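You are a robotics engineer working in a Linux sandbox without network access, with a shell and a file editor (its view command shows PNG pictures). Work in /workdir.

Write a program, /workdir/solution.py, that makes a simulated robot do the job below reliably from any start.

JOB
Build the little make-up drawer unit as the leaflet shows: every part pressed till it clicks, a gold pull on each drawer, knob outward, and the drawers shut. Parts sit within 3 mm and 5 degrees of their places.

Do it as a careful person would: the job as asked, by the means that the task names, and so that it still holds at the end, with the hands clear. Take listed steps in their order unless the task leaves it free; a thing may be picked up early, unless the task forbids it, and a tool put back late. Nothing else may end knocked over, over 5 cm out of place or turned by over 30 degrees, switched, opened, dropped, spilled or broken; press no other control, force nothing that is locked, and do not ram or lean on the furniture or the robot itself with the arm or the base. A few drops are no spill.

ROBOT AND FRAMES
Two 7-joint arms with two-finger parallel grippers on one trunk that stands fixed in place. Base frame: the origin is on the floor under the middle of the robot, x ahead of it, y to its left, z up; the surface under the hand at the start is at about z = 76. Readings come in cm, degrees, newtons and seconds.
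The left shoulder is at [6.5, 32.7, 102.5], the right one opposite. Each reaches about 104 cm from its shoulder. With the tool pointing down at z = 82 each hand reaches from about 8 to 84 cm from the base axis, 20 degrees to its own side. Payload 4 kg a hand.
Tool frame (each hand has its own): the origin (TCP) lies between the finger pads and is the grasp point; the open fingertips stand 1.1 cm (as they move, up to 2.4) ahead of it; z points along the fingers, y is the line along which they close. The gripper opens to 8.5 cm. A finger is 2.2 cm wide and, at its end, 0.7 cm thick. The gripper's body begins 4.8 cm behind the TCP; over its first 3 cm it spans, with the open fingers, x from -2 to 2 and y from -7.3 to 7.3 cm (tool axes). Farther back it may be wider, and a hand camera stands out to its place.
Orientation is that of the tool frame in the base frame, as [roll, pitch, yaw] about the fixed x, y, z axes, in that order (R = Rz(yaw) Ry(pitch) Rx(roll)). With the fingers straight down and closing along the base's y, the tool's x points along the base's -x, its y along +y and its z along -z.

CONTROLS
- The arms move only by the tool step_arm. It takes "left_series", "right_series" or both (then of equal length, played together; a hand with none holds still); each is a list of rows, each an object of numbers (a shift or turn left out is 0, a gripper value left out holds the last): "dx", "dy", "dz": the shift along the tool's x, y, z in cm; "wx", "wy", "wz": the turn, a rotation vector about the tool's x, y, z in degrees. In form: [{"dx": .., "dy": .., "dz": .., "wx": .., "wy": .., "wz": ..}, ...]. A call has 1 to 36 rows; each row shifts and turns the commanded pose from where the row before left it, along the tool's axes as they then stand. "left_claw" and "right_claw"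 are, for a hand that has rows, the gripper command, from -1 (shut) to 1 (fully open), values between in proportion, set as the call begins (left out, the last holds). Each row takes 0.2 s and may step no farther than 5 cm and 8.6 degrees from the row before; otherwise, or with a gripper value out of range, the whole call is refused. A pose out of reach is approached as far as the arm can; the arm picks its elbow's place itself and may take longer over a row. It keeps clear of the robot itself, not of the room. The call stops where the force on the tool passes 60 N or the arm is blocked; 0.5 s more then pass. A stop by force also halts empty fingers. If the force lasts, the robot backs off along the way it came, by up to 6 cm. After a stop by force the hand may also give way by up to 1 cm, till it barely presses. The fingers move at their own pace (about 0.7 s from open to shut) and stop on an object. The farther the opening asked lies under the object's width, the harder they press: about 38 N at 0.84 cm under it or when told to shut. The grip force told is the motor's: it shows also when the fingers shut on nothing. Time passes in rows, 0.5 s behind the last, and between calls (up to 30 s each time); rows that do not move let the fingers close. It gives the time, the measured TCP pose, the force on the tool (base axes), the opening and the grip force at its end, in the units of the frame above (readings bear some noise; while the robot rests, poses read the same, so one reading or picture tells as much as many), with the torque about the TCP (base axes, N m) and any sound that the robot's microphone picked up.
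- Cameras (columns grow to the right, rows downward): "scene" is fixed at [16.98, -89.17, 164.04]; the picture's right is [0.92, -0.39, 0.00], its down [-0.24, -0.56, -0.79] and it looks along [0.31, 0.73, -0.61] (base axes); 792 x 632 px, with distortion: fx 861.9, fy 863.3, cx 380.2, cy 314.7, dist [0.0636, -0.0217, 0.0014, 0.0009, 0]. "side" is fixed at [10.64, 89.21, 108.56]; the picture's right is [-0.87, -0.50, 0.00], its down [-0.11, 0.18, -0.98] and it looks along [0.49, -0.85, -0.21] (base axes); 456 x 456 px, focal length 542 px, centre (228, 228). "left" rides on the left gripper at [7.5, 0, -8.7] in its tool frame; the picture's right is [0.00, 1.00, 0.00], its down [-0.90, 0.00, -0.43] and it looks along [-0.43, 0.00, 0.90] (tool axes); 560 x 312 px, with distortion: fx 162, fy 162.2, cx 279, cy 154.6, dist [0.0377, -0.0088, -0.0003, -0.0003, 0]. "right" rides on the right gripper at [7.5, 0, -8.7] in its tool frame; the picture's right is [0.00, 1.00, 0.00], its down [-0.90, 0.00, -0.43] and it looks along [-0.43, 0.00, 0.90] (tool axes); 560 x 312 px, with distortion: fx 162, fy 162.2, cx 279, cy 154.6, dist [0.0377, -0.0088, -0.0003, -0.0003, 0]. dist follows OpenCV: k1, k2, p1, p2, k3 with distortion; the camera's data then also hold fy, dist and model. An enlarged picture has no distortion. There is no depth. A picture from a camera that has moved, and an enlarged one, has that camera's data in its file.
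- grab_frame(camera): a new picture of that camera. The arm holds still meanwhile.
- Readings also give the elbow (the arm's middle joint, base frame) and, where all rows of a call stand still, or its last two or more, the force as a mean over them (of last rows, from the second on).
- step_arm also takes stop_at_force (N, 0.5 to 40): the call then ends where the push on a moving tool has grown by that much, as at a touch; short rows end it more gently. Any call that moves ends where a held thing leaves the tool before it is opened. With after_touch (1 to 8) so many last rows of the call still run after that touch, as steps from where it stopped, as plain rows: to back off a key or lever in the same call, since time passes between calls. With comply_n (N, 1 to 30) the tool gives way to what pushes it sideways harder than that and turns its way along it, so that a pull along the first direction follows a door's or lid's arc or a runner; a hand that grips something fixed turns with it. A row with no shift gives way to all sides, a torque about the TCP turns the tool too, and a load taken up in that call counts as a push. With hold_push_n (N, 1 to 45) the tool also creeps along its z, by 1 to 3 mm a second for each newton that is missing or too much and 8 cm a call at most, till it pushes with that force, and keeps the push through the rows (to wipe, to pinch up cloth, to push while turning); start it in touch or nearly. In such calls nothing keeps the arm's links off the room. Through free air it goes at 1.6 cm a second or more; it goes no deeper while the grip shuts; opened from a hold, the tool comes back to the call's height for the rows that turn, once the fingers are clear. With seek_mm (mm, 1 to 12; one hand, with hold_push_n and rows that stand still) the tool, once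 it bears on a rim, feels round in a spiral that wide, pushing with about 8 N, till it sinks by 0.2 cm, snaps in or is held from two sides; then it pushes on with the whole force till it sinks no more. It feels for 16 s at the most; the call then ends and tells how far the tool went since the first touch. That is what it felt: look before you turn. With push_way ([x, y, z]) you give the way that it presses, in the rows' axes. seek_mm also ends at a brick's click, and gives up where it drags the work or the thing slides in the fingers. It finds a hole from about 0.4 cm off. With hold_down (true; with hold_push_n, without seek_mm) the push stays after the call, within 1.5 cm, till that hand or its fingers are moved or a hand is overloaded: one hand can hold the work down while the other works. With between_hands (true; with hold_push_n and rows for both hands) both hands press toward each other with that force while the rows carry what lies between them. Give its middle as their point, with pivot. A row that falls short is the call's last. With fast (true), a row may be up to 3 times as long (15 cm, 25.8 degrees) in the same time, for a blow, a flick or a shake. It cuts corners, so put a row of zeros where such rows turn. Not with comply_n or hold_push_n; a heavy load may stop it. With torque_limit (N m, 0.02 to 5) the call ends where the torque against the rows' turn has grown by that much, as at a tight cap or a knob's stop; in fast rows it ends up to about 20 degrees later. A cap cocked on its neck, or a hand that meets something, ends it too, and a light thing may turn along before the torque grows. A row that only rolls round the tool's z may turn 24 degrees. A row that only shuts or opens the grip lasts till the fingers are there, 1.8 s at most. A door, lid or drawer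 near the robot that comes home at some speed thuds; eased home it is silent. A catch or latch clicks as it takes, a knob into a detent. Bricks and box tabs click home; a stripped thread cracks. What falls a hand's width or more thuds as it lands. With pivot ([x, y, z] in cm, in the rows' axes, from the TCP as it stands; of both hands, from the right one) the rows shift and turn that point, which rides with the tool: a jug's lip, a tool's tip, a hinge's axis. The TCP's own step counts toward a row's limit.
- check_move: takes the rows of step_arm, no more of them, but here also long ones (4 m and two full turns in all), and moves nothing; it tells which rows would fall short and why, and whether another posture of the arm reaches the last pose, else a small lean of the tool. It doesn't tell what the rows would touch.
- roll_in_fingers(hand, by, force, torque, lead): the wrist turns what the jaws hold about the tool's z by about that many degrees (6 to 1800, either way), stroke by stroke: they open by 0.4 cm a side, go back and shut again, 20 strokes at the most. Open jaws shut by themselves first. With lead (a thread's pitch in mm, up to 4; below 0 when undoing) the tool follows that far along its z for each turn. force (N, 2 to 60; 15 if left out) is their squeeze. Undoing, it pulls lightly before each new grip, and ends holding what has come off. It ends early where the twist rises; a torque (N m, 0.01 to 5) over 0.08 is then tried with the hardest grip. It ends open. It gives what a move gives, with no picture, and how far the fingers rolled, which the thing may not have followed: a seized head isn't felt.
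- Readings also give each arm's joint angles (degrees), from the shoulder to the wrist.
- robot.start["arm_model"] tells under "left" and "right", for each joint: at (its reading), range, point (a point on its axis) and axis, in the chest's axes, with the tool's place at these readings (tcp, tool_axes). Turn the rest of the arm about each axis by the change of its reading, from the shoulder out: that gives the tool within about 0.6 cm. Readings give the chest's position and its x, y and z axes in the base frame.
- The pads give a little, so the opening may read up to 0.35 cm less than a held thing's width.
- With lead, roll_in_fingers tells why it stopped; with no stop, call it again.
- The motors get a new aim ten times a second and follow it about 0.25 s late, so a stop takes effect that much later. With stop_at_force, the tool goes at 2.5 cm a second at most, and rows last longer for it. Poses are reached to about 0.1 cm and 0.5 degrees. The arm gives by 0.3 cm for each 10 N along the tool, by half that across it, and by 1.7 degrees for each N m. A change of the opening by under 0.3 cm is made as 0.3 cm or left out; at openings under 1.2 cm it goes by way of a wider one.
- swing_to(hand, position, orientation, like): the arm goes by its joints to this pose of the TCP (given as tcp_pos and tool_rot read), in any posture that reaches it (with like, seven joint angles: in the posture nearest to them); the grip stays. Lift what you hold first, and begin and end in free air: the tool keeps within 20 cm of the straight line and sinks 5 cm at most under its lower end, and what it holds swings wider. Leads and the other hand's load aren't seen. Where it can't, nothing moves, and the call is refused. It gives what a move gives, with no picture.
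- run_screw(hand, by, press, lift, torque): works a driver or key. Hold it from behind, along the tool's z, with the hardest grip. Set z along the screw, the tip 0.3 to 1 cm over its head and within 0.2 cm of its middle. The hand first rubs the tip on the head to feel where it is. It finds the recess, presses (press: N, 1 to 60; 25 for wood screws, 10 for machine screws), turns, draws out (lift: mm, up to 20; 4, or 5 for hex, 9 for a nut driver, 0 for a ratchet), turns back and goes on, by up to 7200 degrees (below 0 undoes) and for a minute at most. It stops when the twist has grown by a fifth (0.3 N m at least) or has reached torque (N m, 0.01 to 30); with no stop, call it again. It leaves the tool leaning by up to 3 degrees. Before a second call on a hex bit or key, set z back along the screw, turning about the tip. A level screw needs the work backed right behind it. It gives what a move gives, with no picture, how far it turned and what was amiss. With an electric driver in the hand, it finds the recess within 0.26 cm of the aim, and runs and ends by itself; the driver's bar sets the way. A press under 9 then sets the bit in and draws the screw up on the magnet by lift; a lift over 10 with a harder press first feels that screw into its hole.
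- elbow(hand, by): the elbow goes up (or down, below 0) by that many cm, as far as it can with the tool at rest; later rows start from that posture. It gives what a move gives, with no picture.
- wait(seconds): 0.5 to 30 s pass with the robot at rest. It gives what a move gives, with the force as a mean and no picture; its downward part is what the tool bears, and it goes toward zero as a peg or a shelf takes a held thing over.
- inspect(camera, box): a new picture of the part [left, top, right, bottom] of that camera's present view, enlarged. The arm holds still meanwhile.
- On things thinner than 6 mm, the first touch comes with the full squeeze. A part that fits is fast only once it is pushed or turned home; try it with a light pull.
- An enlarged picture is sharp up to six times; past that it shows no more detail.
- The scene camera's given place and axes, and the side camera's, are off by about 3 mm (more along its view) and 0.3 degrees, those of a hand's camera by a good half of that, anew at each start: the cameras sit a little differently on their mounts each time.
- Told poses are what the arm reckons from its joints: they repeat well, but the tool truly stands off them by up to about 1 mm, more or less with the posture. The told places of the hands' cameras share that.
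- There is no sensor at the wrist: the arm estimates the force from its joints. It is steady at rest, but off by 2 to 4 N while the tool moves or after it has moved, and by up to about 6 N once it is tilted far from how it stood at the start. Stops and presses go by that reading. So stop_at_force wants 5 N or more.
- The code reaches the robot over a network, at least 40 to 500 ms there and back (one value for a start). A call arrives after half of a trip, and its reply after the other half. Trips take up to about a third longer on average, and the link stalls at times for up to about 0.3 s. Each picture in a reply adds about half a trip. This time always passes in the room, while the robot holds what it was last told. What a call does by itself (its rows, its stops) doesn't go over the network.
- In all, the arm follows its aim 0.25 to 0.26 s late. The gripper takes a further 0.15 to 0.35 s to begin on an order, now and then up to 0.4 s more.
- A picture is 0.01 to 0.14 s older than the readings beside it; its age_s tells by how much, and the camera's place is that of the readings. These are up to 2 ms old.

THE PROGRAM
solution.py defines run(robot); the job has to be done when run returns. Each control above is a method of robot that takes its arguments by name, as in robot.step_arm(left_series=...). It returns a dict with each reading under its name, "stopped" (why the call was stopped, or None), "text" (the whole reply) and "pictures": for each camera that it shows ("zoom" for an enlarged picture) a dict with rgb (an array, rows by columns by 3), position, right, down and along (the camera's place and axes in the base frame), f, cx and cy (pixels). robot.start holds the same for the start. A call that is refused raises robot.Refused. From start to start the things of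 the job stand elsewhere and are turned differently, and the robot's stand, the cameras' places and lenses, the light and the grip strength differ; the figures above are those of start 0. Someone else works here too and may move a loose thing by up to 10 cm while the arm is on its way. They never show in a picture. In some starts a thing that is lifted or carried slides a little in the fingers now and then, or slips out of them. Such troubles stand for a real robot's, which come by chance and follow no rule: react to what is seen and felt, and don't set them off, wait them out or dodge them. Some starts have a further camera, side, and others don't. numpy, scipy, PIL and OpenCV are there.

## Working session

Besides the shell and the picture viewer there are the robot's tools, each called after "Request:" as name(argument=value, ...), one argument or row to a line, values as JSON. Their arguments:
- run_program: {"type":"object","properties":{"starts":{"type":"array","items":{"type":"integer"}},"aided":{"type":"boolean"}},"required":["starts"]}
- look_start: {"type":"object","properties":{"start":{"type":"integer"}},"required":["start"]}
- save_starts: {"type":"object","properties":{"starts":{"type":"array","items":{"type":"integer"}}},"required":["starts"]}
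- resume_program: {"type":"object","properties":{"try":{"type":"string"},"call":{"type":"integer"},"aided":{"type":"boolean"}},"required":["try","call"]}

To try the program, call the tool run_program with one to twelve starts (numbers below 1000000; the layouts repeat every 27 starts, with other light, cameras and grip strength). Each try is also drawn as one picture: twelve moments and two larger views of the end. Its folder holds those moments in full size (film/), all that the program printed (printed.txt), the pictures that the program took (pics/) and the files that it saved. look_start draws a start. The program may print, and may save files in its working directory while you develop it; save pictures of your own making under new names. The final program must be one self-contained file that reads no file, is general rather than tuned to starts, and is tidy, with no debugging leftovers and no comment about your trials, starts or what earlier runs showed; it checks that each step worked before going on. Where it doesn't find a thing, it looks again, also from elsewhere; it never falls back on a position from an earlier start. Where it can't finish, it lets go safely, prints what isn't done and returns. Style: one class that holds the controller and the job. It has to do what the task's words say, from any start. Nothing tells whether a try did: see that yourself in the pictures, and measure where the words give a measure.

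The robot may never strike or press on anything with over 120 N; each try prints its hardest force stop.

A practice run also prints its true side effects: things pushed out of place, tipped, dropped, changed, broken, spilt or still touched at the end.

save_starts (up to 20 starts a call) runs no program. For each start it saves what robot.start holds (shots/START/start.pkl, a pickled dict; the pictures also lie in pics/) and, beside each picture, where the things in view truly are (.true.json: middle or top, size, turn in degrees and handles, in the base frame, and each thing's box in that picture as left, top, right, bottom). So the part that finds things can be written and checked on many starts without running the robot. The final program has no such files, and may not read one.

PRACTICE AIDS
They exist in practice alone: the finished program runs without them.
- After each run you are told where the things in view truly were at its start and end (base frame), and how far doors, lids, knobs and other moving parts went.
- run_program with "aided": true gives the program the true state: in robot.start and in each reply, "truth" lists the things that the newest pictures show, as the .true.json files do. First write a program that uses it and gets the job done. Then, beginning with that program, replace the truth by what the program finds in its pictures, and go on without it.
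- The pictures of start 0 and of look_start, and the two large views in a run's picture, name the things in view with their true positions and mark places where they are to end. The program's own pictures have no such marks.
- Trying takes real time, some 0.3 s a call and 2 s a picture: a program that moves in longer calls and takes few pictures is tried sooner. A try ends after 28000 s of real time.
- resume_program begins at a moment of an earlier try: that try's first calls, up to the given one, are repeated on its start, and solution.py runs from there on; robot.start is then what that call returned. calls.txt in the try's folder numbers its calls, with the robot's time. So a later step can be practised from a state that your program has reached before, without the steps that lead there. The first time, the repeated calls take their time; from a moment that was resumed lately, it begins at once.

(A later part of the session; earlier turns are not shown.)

```bash
cd /workdir && cat src/a_geom.py
```

```text
"""Builds the make-up drawer unit: panels, pulls, drawers, top tray and divider.

Lengths are in cm, angles in degrees, poses are 4 x 4 matrices in the base frame. The frame of a part has
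x toward its back, y to its left and z up.
"""
import itertools
from functools import partial
from types import SimpleNamespace as Record

import cv2
import numpy as np
from scipy import ndimage
from scipy.spatial.transform import Rotation


# ---------------------------------------------------------------- poses

def shift(x=0.0, y=0.0, z=0.0):
    pose = np.eye(4)
    pose[:3, 3] = x, y, z
    return pose


def turn(x=0.0, y=0.0, z=0.0):
    """The turn by a rotation vector."""
    pose = np.eye(4)
    pose[:3, :3] = cv2.Rodrigues(np.radians([x, y, z], dtype=float))[0]
    return pose


def inverse(pose):
    return np.linalg.inv(pose)


def place_of(pose):
    return pose[:3, 3]


def rotvec_of(pose):
    return Rotation.from_matrix(pose[:3, :3]).as_rotvec(degrees=True)


def yaw_of(pose):
    return np.degrees(np.arctan2(pose[1, 0] - pose[0, 1], pose[0, 0] + pose[1, 1]))


def tilt_of(pose):
    return np.degrees(np.arccos(np.clip(pose[2, 2], -1, 1)))


def level(pose):
    return shift(*place_of(pose)) @ turn(z=yaw_of(pose))


def carry(pose, points):
    return np.asarray(points, float) @ pose[:3, :3].T + pose[:3, 3]


def gap_between(a, b):
    """The distance and the angle between two poses."""
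    return np.linalg.norm(place_of(a) - place_of(b)), np.linalg.norm(rotvec_of(inverse(a) @ b))


def unit(v):
    return v / np.maximum(np.linalg.norm(v, axis=-1, keepdims=True), 1e-9)


def first_of(items):
    return items[0]


def wrap(angle):
    return (angle + 180) % 360 - 180


DOWN = turn(y=180)
HALF_TURN = turn(z=180)
OVER = turn(x=180)


# ---------------------------------------------------------------- the kit

def mirrored(box):
    """A box (x0, x1, y0, y1, z0, z1) and its mirror image in y."""
    x0, x1, y0, y1, z0, z1 = box
    return [box, (x0, x1, -y1, -y0, z0, z1)]


def corners_of(boxes):
    return np.array([c for box in boxes for c in itertools.product(*np.reshape(box, (3, 2)))])


def clearance(boxes, pose, other_boxes, other_pose):
    """How far two sets of boxes are apart at least; negative where they overlap."""
    first, second = pose[:3, :3].T, other_pose[:3, :3].T
    crossed = np.cross(first[:, None], second).reshape(9, 3)
    axes = np.vstack([first, second, unit(crossed[np.linalg.norm(crossed, axis=1) > 0.02])])
    (middles, radii), (other_middles, other_radii) = (
        (carry(p, b.mean(-1)) @ axes.T, (b[..., 1] - b[..., 0]) @ np.abs(axes @ p[:3, :3]).T / 2)
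        for b, p in ((boxes, pose), (other_boxes, other_pose)))
    return (np.abs(middles[:, None] - other_middles) - radii[:, None] - other_radii).max(-1).min()


def room(movers, things):
    """The least clearance between two lists of boxes with their poses."""
    return min((clearance(*mover, *thing) for mover in movers for thing in things), default=np.inf)


def solid(boxes, density=5, bevel=0.02):
    """A union of boxes, with points along its edges and the normals of the two faces that meet there."""
    boxes = np.reshape(boxes, (-1, 3, 2)).astype(float)
    cuts = [np.unique(boxes[:, axis].round(4)) for axis in range(3)]
    middles = np.stack(np.meshgrid(*((c[1:] + c[:-1]) / 2 for c in cuts), indexing='ij'), -1)[..., None, :]
    filled = np.pad(((middles > boxes[..., 0]) & (middles < boxes[..., 1])).all(-1).any(-1), 1)
    rows = []
    for along in range(3):
        a, b = (along + 1) % 3, (along + 2) % 3
        cells = filled.transpose(a, b, along)
        for i, j in itertools.product(range(len(cuts[a])), range(len(cuts[b]))):
            start = 0
            for kind, run in itertools.groupby(map(tuple, cells[i:i + 2, j:j + 2, 1:-1].reshape(4, -1).T)):
                end = start + len(list(run))
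                low, high, start = cuts[along][start], cuts[along][end], end
                if sum(kind) not in (1, 3):
                    continue
                convex = sum(kind) == 1
                signs = (1 if convex else -1) * (1 - 2 * np.array(divmod(kind.index(convex), 2)))
                for t in np.linspace(low, high, int(density * np.sqrt(high - low)) + 3)[1:-1]:
                    axes = np.eye(3)[[a, b, along]]
                    rows.append((np.array([cuts[a][i], cuts[b][j], t]) @ axes, axes[2],
                                 signs[0] * axes[0], signs[1] * axes[1], convex))
    points, tangents, first, second, convex = map(np.array, zip(*rows))
    bounds = np.stack([boxes[..., 0].min(0), boxes[..., 1].max(0)], 1)
    return Record(boxes=boxes, bounds=bounds, corners=corners_of([bounds]), points=points, tangents=tangents,
                  normals=(first, second), convex=convex, bevel=bevel * convex)


def joined(shapes, poses):
    """One shape made of several that are turned by right angles at most."""
    boxes = np.vstack([np.sort(carry(p, s.boxes.transpose(0, 2, 1)).transpose(0, 2, 1)) for s, p in zip(shapes, poses)])
    tangents, first, second = (np.vstack([v @ p[:3, :3].T for v, p in zip(vectors, poses)])
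                               for vectors in zip(*((s.tangents, *s.normals) for s in shapes)))
    return Record(boxes=boxes, points=np.vstack([carry(p, s.points) for s, p in zip(shapes, poses)]), tangents=tangents,
                  normals=(first, second), convex=np.concatenate([s.convex for s in shapes]),
                  bevel=np.concatenate([s.bevel for s in shapes]))


SHAPES = {
    'plinth': solid([(-5.6, 5.6, -7, 7, 0, 0.6), (-5.6, 4.25, -5.45, 5.45, 0.6, 1.6), (-5.6, -5.15, -7, 7, 0.6, 1.6),
                     (3.95, 4.25, -7, 7, 0.6, 1.6), (4.85, 5.6, -7, 7, 0.6, 1.6),
                     *mirrored((-5.6, 5.6, 6.05, 7, 0.6, 1.6))], bevel=0),
    'side': solid([(-4.5, 4.5, -0.25, 0.25, 0, 12.2), (-4.5, 4.5, -0.64, 0.64, 4.27, 4.45),
                   (-4.5, 4.5, -0.64, 0.64, 7.77, 7.97)]),
    'back': solid([(-0.25, 0.25, -6, 6, 0, 12.2)]),
    'drawer': solid([(-4.7, 4.7, -5.4, 5.4, 0, 0.3), (4.4, 4.7, -5.4, 5.4, 0, 3), (-4.7, -4.4, -5.4, 5.4, 0, 1.4),
                     *mirrored((-4.7, -4.4, 0.65, 5.4, 0, 3)), *mirrored((-4.7, 4.7, 5.1, 5.4, 0, 3))]),
    'pull': solid([(-1.075, 0.425, -1.2, 1.2, -0.8, 0.8), (0.425, 0.825, -0.6, 0.6, -0.8, 0.8),
                   (0.825, 1.075, -1.0, 1.0, -0.8, 0.8)], density=7, bevel=0.05),
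    'tray': solid([(-5.6, 5.6, -7, 7, 0, 1.3), (-5.6, -5.2, -7, 7, 0, 3.2), (5.2, 5.6, -7, 7, 0, 5.2),
                   *mirrored((-5.6, 5.6, 6.6, 7, 0, 3.2)), *mirrored((-5.2, -4.6, 0.2, 0.5, 0, 3.2)),
                   *mirrored((4.6, 5.2, 0.2, 0.5, 0, 3.2))]),
    'divider': solid([(-5.15, 5.15, -0.15, 0.15, 0, 3.4)]),
    'rack': solid([(-3.2, 3.2, -1.1, 1.1, 0, 1.6)]),
    'board': solid([(-12.5, 12.5, -40, 40, -0.9, 0)]),
    'table': solid([(-60, 60, -90, 90, -5, 0)], density=0),
    'leaflet': solid([(0, 5, -22, 22, 0, 31)], density=0),
}


def kind_of(name):
    return name.split()[0]


def shape_of(name):
    return SHAPES[kind_of(name)]


# ---------------------------------------------------------------- the hand and the arm

CAMERA_MOUNT = np.array([7.5, 0.0, -8.7])
CAMERA_AXES = np.array([[0, 1, 0], [-0.9029, 0, -0.4299], [-0.4299, 0, 0.9029]])
SHOULDERS = {'left': np.array([6.0, 33.0, 102.5]), 'right': np.array([6.0, -33.0, 102.5])}
SIDES = {'left': 1, 'right': -1}
OTHER_HAND = {'left': 'right', 'right': 'left'}
UPPER_ARM, FOREARM, WRIST_TO_TCP, MAX_STRETCH = 42.1, 31.4, 30.95, 72.8
FULL_OPENING = 8.5


def fingertip(opening):
    """How far the fingertips stand ahead of the TCP."""
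    return 2.4 - 5.715 + np.sqrt(5.715 ** 2 - (opening / 2 - 0.6) ** 2)


def pad_boxes(opening):
    half, tip = opening / 2, fingertip(opening)
    return mirrored((-1.1, 1.1, half, half + 0.7, tip - 3.75, tip))


def finger_boxes(opening):
    half, tip = opening / 2, fingertip(opening)
    return pad_boxes(opening) + mirrored((-0.8, 0.8, half + 0.7, half + 1.35, tip - 4.2, tip - 0.65))


def body_boxes(opening):
    half, tip = opening / 2, fingertip(opening)
    return [*mirrored((-1.8, 1.8, half, half + 3.3, tip - 6.2, tip - 3.9)),
            (-2, 2, -6.3 - opening / 8, 6.3 + opening / 8, -9, -4.8), (-3.8, 3.8, -4, 4, -30, -10),
            (-5.4, -2.7, -2.2, 2.2, -12, -8.2), (6.3, 10, -1.4, 1.4, -12.3, -8.2), (3, 7.5, -4.7, 4.7, -17.5, -14.5)]


def hand_boxes(opening):
    return np.reshape(finger_boxes(opening) + body_boxes(opening), (-1, 3, 2))


def hand_room(tool, width, play, things):
    """The room round the hand as it comes in to a grasp with that much play on either side."""
    coming = [(hand_boxes(width + 2 * play), tool @ shift(z=-back)) for back in (0, 2, 4)]
    return room([*coming, (hand_boxes(width + 0.6), tool)], things)


def pad_outline():
    """The straight edges of the wide open pads, whose ends are rounded."""
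    tip = fingertip(FULL_OPENING) - 0.25
    pads = solid(mirrored((-1.1, 1.1, 4.25, 4.93, tip - 3.5, tip)), density=15, bevel=0)
    (x, _, z), (_, across, lengthwise) = pads.points.T, np.abs(pads.tangents.T) > 0.5
    keep = lengthwise & (z < tip - 0.5) & (z > tip - 2.5) | across & (z > tip - 1) & (x > 0)
    return Record(boxes=pads.boxes, points=pads.points[keep], tangents=pads.tangents[keep],
                  normals=[n[keep] for n in pads.normals], convex=pads.convex[keep], bevel=pads.bevel[keep])


def posture(hand, tool):
    """With the elbow up and a little outward: how far the arm is stretched, and the bend and twist of its wrist."""
    axis = tool[:3, 2]
    arm = place_of(tool) - WRIST_TO_TCP * axis - SHOULDERS[hand]
    stretch = np.linalg.norm(arm)
    length, ahead = min(stretch, UPPER_ARM + FOREARM), unit(arm)
    outward = SIDES[hand] * unit(np.array([-ahead[1], ahead[0], 0]))
    up = unit(np.array([0, 0, 1]) - ahead[2] * ahead)
    part = (length ** 2 + FOREARM ** 2 - UPPER_ARM ** 2) / (2 * length)
    forearm = unit(part * ahead - np.sqrt(max(FOREARM ** 2 - part ** 2, 0)) * (0.94 * up + 0.34 * outward))
    x, y, z = forearm @ tool[:3, :3]
    return stretch, np.degrees(np.arccos(np.clip(z, -1, 1))), np.degrees(np.arctan2(y, x))


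def lean_and_heading(tool):
    """A tool's orientation as the lean of its axis from straight down (a rotation vector) and a turn about it."""
    axis = tool[:3, 2]
    lean = unit(np.array([axis[1], -axis[0], 0])) * np.degrees(np.arccos(np.clip(-axis[2], -1, 1)))
    return lean, yaw_of(turn(*-lean) @ tool @ DOWN)


def effort(hand, tool):
    """How awkward a pose is for an arm; infinite where it cannot take it."""
    if tool[2, 2] > -0.45:
        return np.inf
    stretch, bend, twist = posture(hand, tool)
    if not (32 < stretch < MAX_STRETCH and 15 < bend < 112 and abs(twist) < 150):
        return np.inf
    strains = [(stretch - 65) / 4, (abs(twist) - 110) / 25, (bend - 95) / 12, (35 - bend) / 12]
    return np.sum(np.maximum(strains, 0) ** 2) + 2 * (1 + tool[2, 2])


def within_reach(hand, tool):
    """The pose, drawn in toward the shoulder as far as need be."""
    arm = place_of(tool) - WRIST_TO_TCP * tool[:3, 2] - SHOULDERS[hand]
    excess = np.linalg.norm(arm[:2]) - np.sqrt(max(MAX_STRETCH ** 2 - arm[2] ** 2, 0))
    return shift(*-max(excess, 0) * unit(arm[:2])) @ tool


# ---------------------------------------------------------------- grasps

def pinches(frame, width, leans, room, cost=0.0):
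    """Grasps on a wall whose upper edge runs along the frame's x, with room for the fingertips below that edge."""
    grasps = []
    for lean, flip in itertools.product(leans, (0, 180)):
        sag = np.cos(np.radians(lean)) + 1.1 * abs(np.sin(np.radians(lean)))
        pose = frame @ shift(z=-min(1.0, room - sag)) @ turn(y=lean) @ turn(z=flip) @ DOWN
        grasps.append(Record(pose=pose @ shift(z=1 - fingertip(width)), width=width, cost=cost + (lean / 40) ** 2))
    return grasps


def wall_grasps(walls, offsets, width, room, leans=(0, -15, 15, -30, 30, -45, 45)):
    """Grasps along walls given as (x, y, z, yaw) of the middle of their upper edges."""
    return [grasp for *place, yaw in walls for offset in offsets for grasp in
            pinches(shift(*place) @ turn(z=yaw) @ shift(offset), width, leans, room, (offset / 4) ** 2)]


def pull_grasps():
    """Grasps on a pull from all sides, across any of its three pairs of faces."""
    pairs = [(shift(-0.85), 2.4, 0.5), (shift(-0.3), 2.4, 0.6), (turn(z=90), 2.15, 0.0), (turn(x=90), 1.6, 0.5)]
    return [Record(pose=frame @ turn(y=angle) @ turn(z=flip) @ DOWN @ shift(z=depth - fingertip(width)), width=width,
                   cost=cost + 2 * (0.55 - depth))
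            for frame, width, cost in pairs for angle in range(0, 360, 15) for flip in (0, 180)
            for depth in (0.55, 0.25, -0.05)]


GRASPS = {
    'side': wall_grasps([(0, 0, 12.2, 0)], (0, -1.5, 1.5), 0.5, 3),
    'back': wall_grasps([(0, 0, 12.2, 90)], (0, -1, 1, -2, 2), 0.5, 2.2, range(-60, 61, 10)),
    'divider': wall_grasps([(0, 0, 3.4, 0)], (0, -2, 2), 0.3, 1.6),
    'drawer': wall_grasps([(0, 5.25, 3, 0), (0, -5.25, 3, 0), (4.55, 0, 3, 90), (-4.55, 0, 3, 90)],
                          (0, -2.6, 2.6), 0.3, 2.2),
    'tray': wall_grasps([(0, 6.8, 3.2, 0), (0, -6.8, 3.2, 0)], (0, -2.5, 2.5), 0.4, 1.65)
    + wall_grasps([(5.4, 0, 5.2, 90)], (0, -3, 3), 0.4, 1.8),
    'pull': pull_grasps(),
}
KNOB_GRASPS = [Record(pose=shift(-6.3, 0, 2.45) @ turn(y=-lean) @ HALF_TURN @ DOWN @ shift(z=0.6 - fingertip(2.4)), width=2.4,
                      cost=((lean - 45) / 20) ** 2) for lean in (35, 45, 55)]

TRAY_POKES = [Record(pose=shift(0, 0, 2.3) @ turn(z=heading) @ turn(y=-lean) @ HALF_TURN @ DOWN @ shift(z=-fingertip(0)),
                     width=0.0, cost=(lean / 30) ** 2) for heading in (-40, 0, 40) for lean in (0, 10, 20, 30)]
DRAWER_POKES = [Record(pose=shift(-8.3, 0, 2.2) @ turn(y=-lean) @ HALF_TURN @ DOWN @ shift(-1.1, 0, -fingertip(0)),
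                       width=0.0, cost=((lean - 45) / 20) ** 2) for lean in (35, 45, 55)]
```

```bash
cd /workdir && cat src/b_vision.py src/c_find.py
```

```text
# ---------------------------------------------------------------- pictures

def view_of(picture, offset=0.0):
    """An enlarged picture, with its camera's place corrected by offset."""
    rgb = picture['rgb']
    red, green, blue = np.log(rgb.astype(np.float32) + 18).transpose(2, 0, 1)
    tones = np.dstack([(red + green + blue) / 3, 1.2 * (red - green), 0.9 * ((red + green) / 2 - blue)])
    return Record(rgb=rgb, tones=cv2.GaussianBlur(tones, (0, 0), 0.6), eye=np.array(picture['position']) + offset,
                  axes=np.array([picture['right'], picture['down'], picture['along']]), f=picture['f'],
                  centre=np.array([picture['cx'], picture['cy']]), size=np.array(rgb.shape[1::-1]), blockers=[])


def moved(view, change):
    return Record(**{**vars(view), 'eye': carry(change, view.eye), 'axes': view.axes @ change[:3, :3].T})


def project(view, points):
    local = (points - view.eye) @ view.axes.T
    return view.f * local[..., :2] / np.maximum(local[..., 2:], 0.1) + view.centre


def rays_of(view, pixels):
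    flat = (np.asarray(pixels, float) - view.centre) / view.f
    return np.concatenate([flat, np.ones_like(flat[..., :1])], -1) @ view.axes


def at_height(view, pixels, z):
    rays = rays_of(view, pixels)
    return view.eye + rays * (z - view.eye[2]) / np.minimum(rays[..., 2:], -1e-3)


def hidden(points, eye, boxes, pose):
    """Which points the boxes hide from the eye."""
    start = carry(inverse(pose), points)
    way = carry(inverse(pose), eye) - start
    way[np.abs(way) < 1e-9] = 1e-9
    hits = (boxes[None] - start[:, None, :, None]) / way[:, None, :, None]
    enter, leave = hits.min(-1).max(-1), hits.max(-1).min(-1)
    return ((enter < leave) & (leave > 0) & (enter < 1)).any(1)


def seen_edges(view, shape, pose, others=()):
    """The points on a part's rounded edges that a view shows, with their pixels and their normals in the picture."""
    points = carry(pose, shape.points)
    first, second, tangents = (v @ pose[:3, :3].T for v in (*shape.normals, shape.tangents))
    to_eye = unit(view.eye - points)
    pixels = project(view, points)
    facing = np.sum(first * to_eye, 1), np.sum(second * to_eye, 1)
    keep = np.where(shape.convex, np.maximum(*facing), np.minimum(*facing)) > 0
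    keep &= ((pixels > 3) & (pixels < view.size - 4)).all(1) & (np.abs(np.sum(tangents * to_eye, 1)) < 0.99)
    for boxes, where in [(shape.boxes, pose), *view.blockers, *others]:
        if keep.any():
            keep[keep] = ~hidden((points + 0.01 * (first + second))[keep], view.eye, boxes, where)
    across = unit(np.cross(tangents, to_eye))
    across *= np.sign(np.sum(across * (first + second), 1))[:, None]
    bulge = np.where((np.minimum(*facing) < 0)[:, None], across, unit(first + second))
    points = (points + shape.bevel[:, None] * (bulge - first - second))[keep]
    pixels = project(view, points)
    along = unit(project(view, points + 0.01 * tangents[keep]) - pixels)
    return points, pixels, along[:, ::-1] * (1, -1)


def edge_profiles(view, pixels, normals, reach):
    """Along each normal: how strong an edge lies at each whole pixel (0 to 1), and its exact offset."""
    offsets = np.arange(-reach - 3, reach + 4)
    sideways = np.linspace(-3, 3, 5)
    grid = (pixels[:, None, None] + normals[:, None, None] * offsets[:, None]
            + (normals[:, ::-1] * (1, -1))[:, None, None] * sideways[:, None, None]).astype(np.float32)
    grid = grid.reshape(-1, len(offsets), 2)
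    strips = cv2.remap(view.tones, grid, None, cv2.INTER_LINEAR, borderMode=cv2.BORDER_REPLICATE)
    strips = strips.reshape(len(pixels), len(sideways), len(offsets), 3)
    slope = np.linalg.norm(ndimage.gaussian_filter1d(strips.mean(1), 0.7, axis=1, order=1), axis=-1)
    askew = np.linalg.norm(strips[:, 3:].mean(1) - strips[:, :2].mean(1), axis=-1) / 4.5
    before, here, after = slope[:, 2:-4], slope[:, 3:-3], slope[:, 4:-2]
    contrast = np.maximum(here - 1.5 * askew[:, 3:-3] - 0.003, 0) * ((here >= before) & (here > after))
    bend = np.minimum(before - 2 * here + after, -1e-9)
    return contrast / (contrast + 0.02), offsets[3:-3] + np.clip(0.5 * (before - after) / bend, -0.5, 0.5)


def measure_edges(views, shape, pose, pivot, spread, others):
    """Edge profiles about the outline of a part, and how its motion in the pivot's frame shifts that outline."""
    found = []
    for view in views:
        points, pixels, normals = seen_edges(view, shape, pose, others)
        if len(points):
            axes = pivot[:3, :3].T[:, None]
            moves = np.concatenate([axes + 0 * points, np.radians(np.cross(axes, points - place_of(pivot)))])
            slopes = np.sum((project(view, points + 0.01 * moves) - pixels) * normals, -1).T / 0.01
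            found.append((view, pixels, normals, slopes, view.f / np.linalg.norm(points - view.eye, axis=1)))
    if sum(len(f[1]) for f in found) < 12:
        return None
    slopes, scale = (np.concatenate([f[k] for f in found]) for k in (3, 4))
    sway = np.linalg.norm(slopes * spread, axis=1)
    reach = int(np.clip(2.5 * np.percentile(sway, 90) + 5, 6, 120))
    strength, offsets = map(np.vstack, zip(*(edge_profiles(*f[:3], reach) for f in found)))
    return Record(slopes=slopes, strength=strength, offsets=offsets, reach=reach, scale=scale, sway=np.median(sway))


def search_motion(edges, spread, tries):
    """Motions within spread that bring the outline onto edges in the picture, best first, and their scores."""
    draw = np.random.default_rng(0)
    some = draw.permutation(len(edges.slopes))[:220]
    slopes, rows = edges.slopes[some].T, np.arange(len(some))
    motions = draw.uniform(-2, 2, (tries, 6)) * spread
    motions[0] = 0
    for width, kept in ((0.25, 60), (0.12, 20), (0.06, 8)):
        blur = max(1.0, width * edges.sway)
        taps = np.arange(-int(2.5 * blur), int(2.5 * blur) + 1)
        table = np.exp(ndimage.grey_dilation(np.log(edges.strength[some] + 1e-3),
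                                             structure=-0.5 * (taps[None] / blur) ** 2))
        columns = np.clip(np.rint(motions @ slopes).astype(int) + edges.reach, 0, 2 * edges.reach)
        scores = table[rows, columns].mean(1) - 0.002 * np.sum((motions / np.maximum(spread, 1e-9)) ** 2, 1)
        order = np.argsort(-scores)[:kept]
        best = motions[order]
        motions = np.vstack([best, np.repeat(best, tries // (2 * kept), 0)])
        motions[kept:] += draw.normal(0, width, (len(motions) - kept, 6)) * spread
    return best, scores[order]


def polish_motion(edges, motion, gone, spread, widths):
    """Least squares on the nearest edges; gone is the motion made before. Also gives the share of outline found."""
    rows = np.arange(len(edges.slopes))
    prior = np.diag(1 / np.maximum(spread, 1e-4) ** 2)
    for width in widths:
        misses = edges.offsets - (edges.slopes @ motion)[:, None]
        likely = edges.strength * np.exp(-0.5 * (misses / width) ** 2)
        pick = likely.argmax(1)
        weights = likely[rows, pick] / (0.06 * edges.scale + 1) ** 2
        normal = (edges.slopes.T * weights) @ edges.slopes + prior
        motion = motion + np.linalg.solve(normal, (edges.slopes.T * weights) @ misses[rows, pick]
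                                          - prior @ (gone + motion))
    near = np.abs(misses) < np.maximum(1.0, 0.04 * edges.scale)[:, None]
    return motion, np.minimum((edges.strength * near).max(1) / 0.4, 1).mean()


def fit(views, shape, pose, spread, pivot=None, others=(), tries=2000):
    """Fits a part to pictures. It may shift along and turn about the pivot's axes (its own, if none is given) by
    about twice the six numbers in spread. Gives the pose and the share of its outline that the pictures bear out."""
    spread = np.array(spread, float)
    hinge = np.eye(4) if pivot is None else inverse(pose) @ pivot
    gone, share = np.zeros(6), 0.0
    for stage, (span, widths) in enumerate(((1.0, (3, 2, 1.5)), (0.25, (2, 1.5, 1)), (0.0, (1.5, 1, 1, 0.8, 0.8)))):
        edges = measure_edges(views, shape, pose, pose @ hinge, span * spread, others)
        if edges is None:
            return pose, 0.0
        starts = search_motion(edges, span * spread, tries >> stage)[0][:3] if span and tries else [np.zeros(6)]
        motion, share = max((polish_motion(edges, m, gone, spread, widths) for m in starts), key=lambda m: m[1])
        pose = pose @ hinge @ shift(*motion[:3]) @ turn(*motion[3:]) @ inverse(hinge)
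        gone += motion
    return pose, share



# ---------------------------------------------------------------- finding parts from above

CELL = 0.2
PLAN = np.dstack(np.meshgrid(np.arange(36, 90, CELL), np.arange(-62, 62, CELL), indexing='ij'))
RIM_HEIGHTS = {'plinth': 1.6, 'tray': 3.2, 'drawer': 3.0}


def laid_flat(view, z):
    """A view's tones as they lie on the level plane at z, and which cells of that plane the view takes in."""
    pixels = project(view, np.dstack([PLAN, np.full(PLAN.shape[:2], z)])).astype(np.float32)
    return (cv2.remap(view.tones, pixels, None, cv2.INTER_LINEAR, borderMode=cv2.BORDER_REPLICATE),
            ((pixels > 3) & (pixels < view.size - 4)).all(-1))


def overhead(views, z, feature):
    """The mean of a feature of the tones on the plane at z; the view from most nearly above counts most."""
    total = weight = 0
    for view in views:
        tones, inside = laid_flat(view, z)
        share = inside / np.sum((PLAN - view.eye[:2]) ** 2 + 15 ** 2, -1) ** 2
        total, weight = total + share * feature(tones), weight + share
    return total / np.maximum(weight, 1e-20)


def woodenness(tones):
    redness, yellowness = tones[..., 1], tones[..., 2]
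    return (yellowness > 0.22) & (redness > 0.05) & (redness < 1.1 * yellowness)


def goldenness(tones):
    return tones[..., 2] - 0.5 * np.abs(tones[..., 1] - 0.2)


def edge_field(tones):
    """Edges as complex numbers: their length (0 to 1) tells the contrast, their angle twice the normal's."""
    slopes = cv2.Sobel(tones, cv2.CV_32F, 0, 1, scale=1 / 8) + 1j * cv2.Sobel(tones, cv2.CV_32F, 1, 0, scale=1 / 8)
    field = np.sum(slopes ** 2, -1)
    return field / (np.abs(field) + 0.025 ** 2)


def peaks(scores, apart, count):
    """The cells of the highest local maxima."""
    cells = np.argwhere(scores == ndimage.maximum_filter(scores, int(2 * apart / CELL)))
    return [tuple(cell) for cell in cells[np.argsort(-scores[tuple(cells.T)])[:count]]]


def find_board(views, z):
    """The pose of the board's outline that takes in the most wood."""
    wood, best = overhead(views, z, woodenness).astype(np.float32), (-1, None)
    for yaw in range(-10, 11):
        kernel = np.zeros((241, 451), np.float32)
        corners = carry(turn(z=yaw), SHAPES['board'].corners)[:, 1::-1] / CELL + (225, 120)
        cv2.fillConvexPoly(kernel, cv2.convexHull(np.rint(corners).astype(np.int32)), 1)
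        scores = cv2.filter2D(wood, -1, kernel, borderType=cv2.BORDER_CONSTANT)
        best = max(best, (scores.max(), shift(*PLAN[peaks(scores, 5, 1)[0]], z) @ turn(z=yaw)), key=first_of)
    return best[1]


def find_rims(views, kind, z):
    """Poses, up to half a turn, at which the rim of a kind of part lies best on edges in the views."""
    shape = SHAPES[kind]
    on_rim = np.abs(shape.points[:, 2] - RIM_HEIGHTS[kind]) + np.abs(shape.tangents[:, 2]) < 0.01
    field = ndimage.gaussian_filter(overhead(views, z + RIM_HEIGHTS[kind], edge_field), 0.15 / CELL).astype(np.complex64)
    yaws, scores = np.arange(-90, 90, 3), []
    for yaw in yaws:
        cells = np.rint(carry(turn(z=yaw), shape.points[on_rim])[:, :2] / CELL).astype(int) + 50
        along = carry(turn(z=yaw), shape.tangents[on_rim])
        kernel = np.zeros((101, 101), np.complex64)
        np.add.at(kernel, tuple(cells.T), -(along[:, 0] + 1j * along[:, 1]) ** 2)
        scores.append(sum(cv2.filter2D(part(field), -1, part(kernel)) for part in (np.real, np.imag)))
    best = np.argmax(scores, 0)
    return [shift(*PLAN[cell], z) @ turn(z=yaws[best[cell]]) for cell in peaks(np.max(scores, 0), 3, 14)]


def find_gold(views, z):
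    """The places of the most golden spots. A pull may glare in one view, so the best view counts most."""
    maps = [ndimage.gaussian_filter(goldenness(tones) * inside, 0.6 / CELL)
            for tones, inside in (laid_flat(view, z + 0.8) for view in views)]
    scores = np.max(maps, 0) + ndimage.gaussian_filter(overhead(views, z + 0.8, goldenness), 0.6 / CELL) / 2
    return [shift(*PLAN[cell], z + 0.8) for cell in peaks(scores, 1.6, 14)]


def notch_contrast(views, pose):
    """How much the middle of a drawer's front wall stands out from the wall on either side of it."""
    across, total = np.linspace(-2, 2, 41), 0.0
    flanks = np.abs(across) > 0.95
    for view, z in itertools.product(views, (3.0, 2.6, 2.2, 1.8)):
        pixels = project(view, carry(pose, [(-4.55, y, z) for y in across])).astype(np.float32)
        tones = cv2.remap(view.tones, pixels[None], None, cv2.INTER_LINEAR, borderMode=cv2.BORDER_REPLICATE)[0]
        slope, mean = np.polyfit(across[flanks], tones[flanks], 1)
        unevenness = np.linalg.norm(tones - mean - np.outer(across, slope), axis=1)
        middle, beside = unevenness[np.abs(across) < 0.7].mean(), unevenness[flanks].mean()
        total += max(0, middle - 2 * beside) / (middle + 0.03)
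    return total / len(views)


def way_out(spot, board):
    """The way from the board's inner part to a spot, in the board's frame."""
    place, inner = carry(inverse(board), place_of(spot))[:2], SHAPES['board'].bounds[:2, 1] - 1.5
    return np.append(place - np.clip(place, -inner, inner), 0)


def resting_poses(spot, board):
    """The ways in which a pull may lie at a spot: on any face, on the board, on the table or tipped between them."""
    (x, y, _), outward = carry(inverse(board), place_of(spot)), way_out(spot, board)
    out = np.linalg.norm(outward)
    grounds = ([shift(x, y)] * int(out < 2.2) + [shift(x, y, -0.9)] * int(out > 2.0)
               + [shift(x, y, -0.25) @ turn(*30 * np.cross((0, 0, 1), unit(outward)))] * int(0.8 < out < 3.2))
    faces = [(0.8, np.eye(4), 360), (1.2, turn(x=90), 360), (1.075, turn(y=90), 180), (1.075, turn(y=-90), 180)]
    return [shift(z=height) @ board @ ground @ turn(z=yaw) @ face
            for ground in grounds for height, face, circle in faces for yaw in range(0, circle, 20)]
```

```bash
cd /workdir && cat dev/rec.py dev/e6.py dev/e7.py dev/drop.py dev/mk.sh dev/tools.py dev/ed.py dev/sum.sh; ls runs | tail -15
```

```text
import pickle as _pk, time as _tm
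np.set_printoptions(precision=2,suppress=True,linewidth=200)
def P6(p): return np.array([*place_of(p),*rotvec_of(p)])
class Dev(DrawerUnitBuilder):
    tag=''
    def __init__(s, robot):
        s.log=open('log.txt','w',buffering=1); s.nv=0; s.nc=0
        super().__init__(robot); s.truth=list(robot.start.get('truth') or [])
    def say(s,*a): print(*[P6(x) if isinstance(x,np.ndarray) and x.shape==(4,4) else round(x,2) if isinstance(x,float) else x for x in a],file=s.log)
    note=say
    def call(s,control,**k):
        r=super().call(control,**k); s.nc+=1; h=s.hand
        if control!='inspect' and h:
            extra=[l for l in r['text'].split('\n') if l and not l.startswith(('time','left_','right_','chest','left joints','right joints','stopped'))]
            o={a:b for a,b in k.items() if 'series' not in a and control=='step_arm'}
            s.say(f"  #{s.nc} {h[0]} t={r['time']} n={len(k.get(h+'_series',[]))} {o or ''} p={r[h+'_tcp_pos']} r={r[h+'_tool_rot']} F={r[h+'_ft_force']} w={r[h+'_width']} q={np.round(r[h+'_joint angles']).astype(int).tolist()}", (r['stopped'] or '')[:120], extra or '')
        return r
    def look(s, points, margin=1.0, hand=None):
        v=super().look(points, margin, hand); hand=hand or s.hand
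        d={a:b for a,b in vars(v).items() if a!='tones'}; d.update(tag=s.tag,hand=hand,worker=s.hand,told=s.tool(hand),opening=s.opening(hand),truth=s.readings.get('truth'),poses=dict(s.poses),load=s.load,grip=s.grip,bases={k:v[0] for k,v in s.fitted.items()})
        _pk.dump(d,open('v%03d.pkl'%s.nv,'wb')); s.say(f'  #{s.nc} view {s.nv} {hand[0]} {s.tag}'); s.nv+=1; return v

def run(robot):
    import traceback
    b=Dev(robot)
    try: main(b)
    except Exception: b.say(traceback.format_exc()); print('EXC')

def main(b):
    b.tag='cal'; b.build(); b.tag='end'
    for h in SIDES: b.look_at('plinth',hand=h)
    b.say('DONE',_tm.process_time())
def main(b):
    rng=np.random.default_rng(int(abs(b.readings['right_tcp_pos'][0]*1000+b.readings['left_tcp_pos'][1]*100+b.robot.start['pictures']['left']['f']*1e3)))
    b.tag='cal'; b.ready_arms(); b.tag='survey'; b.survey()
    jobs=[[('side 1',SIDE_SEATS[0])],[('side 1',SIDE_SEATS[0]),('side 2',SIDE_SEATS[1])],[('side 1',SIDE_SEATS[0]),('side 2',SIDE_SEATS[1]),('back',BACK_SEAT)]][rng.choice([0,0,1,1,2])]
    b.drops={jobs[-1][0]:rng.uniform(.1,.9),'divider':rng.uniform(.15,.8),'drawer':rng.uniform(.2,.8)}
    def attempt(f):
        try: f()
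        except RuntimeError as e: b.say('SETBACK',str(e)); b.recover(MOVABLE)
    for n,seat in jobs: attempt(lambda: b.fit_part(n,'plinth',seat))
    def carry_to(n,target,lift):
        b.pick(n,b.plan_for(n,[target])); b.travel(shift(z=lift)@target@inverse(b.grip))
    attempt(lambda: carry_to('divider',b.poses['plinth']@shift(-3,0,14),4))
    d=max(b.loose('drawer'),key=lambda n:b.poses[n][1,3])
    attempt(lambda: carry_to(d,b.poses['plinth']@shift(-13,0,3),rng.uniform(0,6)))
    b.tag='fallen'; b.overview(b.poses['board'],38,0)

class Dropper(Dev):
    drops={}
    def go(s,*goals,**o):
        k=s.load and kind_of(s.load); key=s.load if s.load in s.drops else k
        if key in s.drops and o.get('pace')==2.0 and len(goals)>2:
            poses=s.path(goals,2.0); n=max(3,min(len(poses)-2,int(s.drops.pop(key)*len(poses))))
            s.move(*poses[1:n],pace=2.01,rest=0); s.say('DROP',s.load,s.poses[s.load])
            name=s.load; s.load=None
            s.move(*poses[n:n+4],pace=2.01,opening=s.width+1.0,rest=1)
            s.put(name,s.tool()@s.grip); s.subject=name
            raise RuntimeError('induced slip')
        return super().go(*goals,**o)
Dev=Dropper
#!/bin/bash
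# usage: mk.sh experiment.py
cd /workdir; cat src/[a-y]*.py dev/rec.py $1 > solution.py; python3 -m py_compile solution.py
import sys; sys.path.insert(0,'/workdir/dev')
from base import *
def load(f): return pickle.load(open(f,'rb'))
def rectify(p, o, ux, uy, ext, res=0.015, grid=1.0):
    """plane image: columns along ux, rows along uy; ext=(u0,u1,v0,v1)"""
    u = np.arange(ext[0],ext[1],res); v = np.arange(ext[2],ext[3],res)
    U,V = np.meshgrid(u,v)
    X = np.array(o,float)+U[...,None]*np.array(ux,float)+V[...,None]*np.array(uy,float)
    q = project(p, X.reshape(-1,3)).reshape(*U.shape,2).astype(np.float32)
    im = cv2.remap(p['rgb'], q[...,0], q[...,1], cv2.INTER_CUBIC)
    return im,u,v
def gridded(im,u,v,grid=1.0):
    im=im.copy()
    for g in np.arange(np.ceil(u[0]/grid)*grid,u[-1],grid):
        i=int(round((g-u[0])/(u[1]-u[0]))); im[::6,i]=(0,255,255); cv2.putText(im,'%g'%g,(i+2,12),0,0.4,(255,255,0))
    for g in np.arange(np.ceil(v[0]/grid)*grid,v[-1],grid):
        i=int(round((g-v[0])/(v[1]-v[0]))); im[i,::6]=(0,255,255); cv2.putText(im,'%g'%g,(2,i-2),0,0.4,(255,255,0))
    return im
def edges(prof,u,thr=1.5):
    from scipy.ndimage import gaussian_filter1d
    g=np.linalg.norm(gaussian_filter1d(prof.astype(float),1.2,axis=0,order=1),axis=-1)
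    return [(round(float(u[i]),3),round(float(g[i]),1)) for i in range(1,len(g)-1) if g[i]>thr and g[i]>=g[i-1] and g[i]>g[i+1]]
def save(f,im): cv2.imwrite(f,im[...,::-1])

def src(*names):
    import glob
    g={}
    for f in sorted(glob.glob('/workdir/src/*.py')):
        if not names or f.split('/')[-1][0] in names: exec(compile(open(f).read(),f,'exec'),g)
    return g
def draw(g,view,items,k=2,im=None):
    im=cv2.resize(view.rgb,None,fx=k,fy=k,interpolation=cv2.INTER_CUBIC) if im is None else im
    for shape,pose,col in items:
        _,px,_=g['seen_edges'](view,shape,pose)
        for u in px: cv2.circle(im,tuple(int(v) for v in np.round(((u+.5)*k-.5)*8)),6,col,-1,cv2.LINE_AA,3)
    return im
def views(d,tag=None,g=None):
    import glob,types
    out=[]
    for f in sorted(glob.glob(d+'/v[0-9]*.pkl')):
        v=load(f)
        if tag and not v['tag'].startswith(tag): continue
        if g is not None:
            w=g['view_of'](dict(rgb=v['rgb'],position=v['eye'],right=v['axes'][0],down=v['axes'][1],along=v['axes'][2],f=v['f'],cx=v['centre'][0],cy=v['centre'][1]))
            v={**vars(w),**v}
        v=types.SimpleNamespace(**v); v.file=f; out.append(v)
    return out
def sheet(ims,n,f='/workdir/view/a.png'):
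    H=max(i.shape[0] for i in ims); W=max(i.shape[1] for i in ims)
    ims=[np.pad(i,((0,H-i.shape[0]),(0,W-i.shape[1]),(0,0))) for i in ims]
    ims+= [ims[0]*0]*(-len(ims)%n)
    save(f,np.vstack([np.hstack(ims[i:i+n]) for i in range(0,len(ims),n)]))
def things(s):
    import json,glob
    th={}
    for f in sorted(glob.glob(f'/workdir/shots/{s%27}/pics/*.true.json')):
        for t in json.load(open(f))['things']: th[(t['name'],tuple(t['centre']))]=t
    return list(th.values())
def sub(f,a,b):
    f={'D':'/workdir/src/d_ctrl.py','C':'/workdir/src/c_find.py','A':'/workdir/src/a_geom.py','B':'/workdir/src/b_vision.py'}.get(f,f)
    s=open(f).read(); assert s.count(a)==1,(f,a,s.count(a))
    open(f,'w').write(s.replace(a,b))
def between(f,a,b,new):
    """replace from the start of a up to (not including) b"""
    f={'D':'/workdir/src/d_ctrl.py','C':'/workdir/src/c_find.py','A':'/workdir/src/a_geom.py','B':'/workdir/src/b_vision.py'}.get(f,f)
    s=open(f).read(); assert s.count(a)==1,(f,a,s.count(a)); i=s.index(a); j=s.index(b,i+1)
    open(f,'w').write(s[:i]+new+s[j:])
#!/bin/bash
# sum.sh RUN : setbacks per start
for d in /workdir/runs/$1_start*; do echo "== ${d##*/} $(grep -c MOUNTED $d/log.txt) mounted; seeks $(grep -c seek_mm $d/log.txt); $(tail -1 $d/log.txt | cut -c1-60)"; grep -nE '^(SETBACK|lost|Traceback|pressed.*False)|thud|left the tool' $d/log.txt | sed -E 's/ p=.*q=\[[^]]*\]//' | cut -c1-${2:-110} | grep -vE 'pressed \[ ?-?[0-9.]+ +-?[0-9.]+ +[0-9]\.[0-9]? *\] False'; done
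017_start23
017_start24
017_start3
017_start4
017_start7
018_start27
018_start28
018_start29
018_start30
018_start31
018_start32
018_start33
018_start34
018_start35
018_start36
```

```bash
cd /workdir && bash dev/mk.sh dev/e6.py && wc -l solution.py
```

```text
1488 solution.py
```

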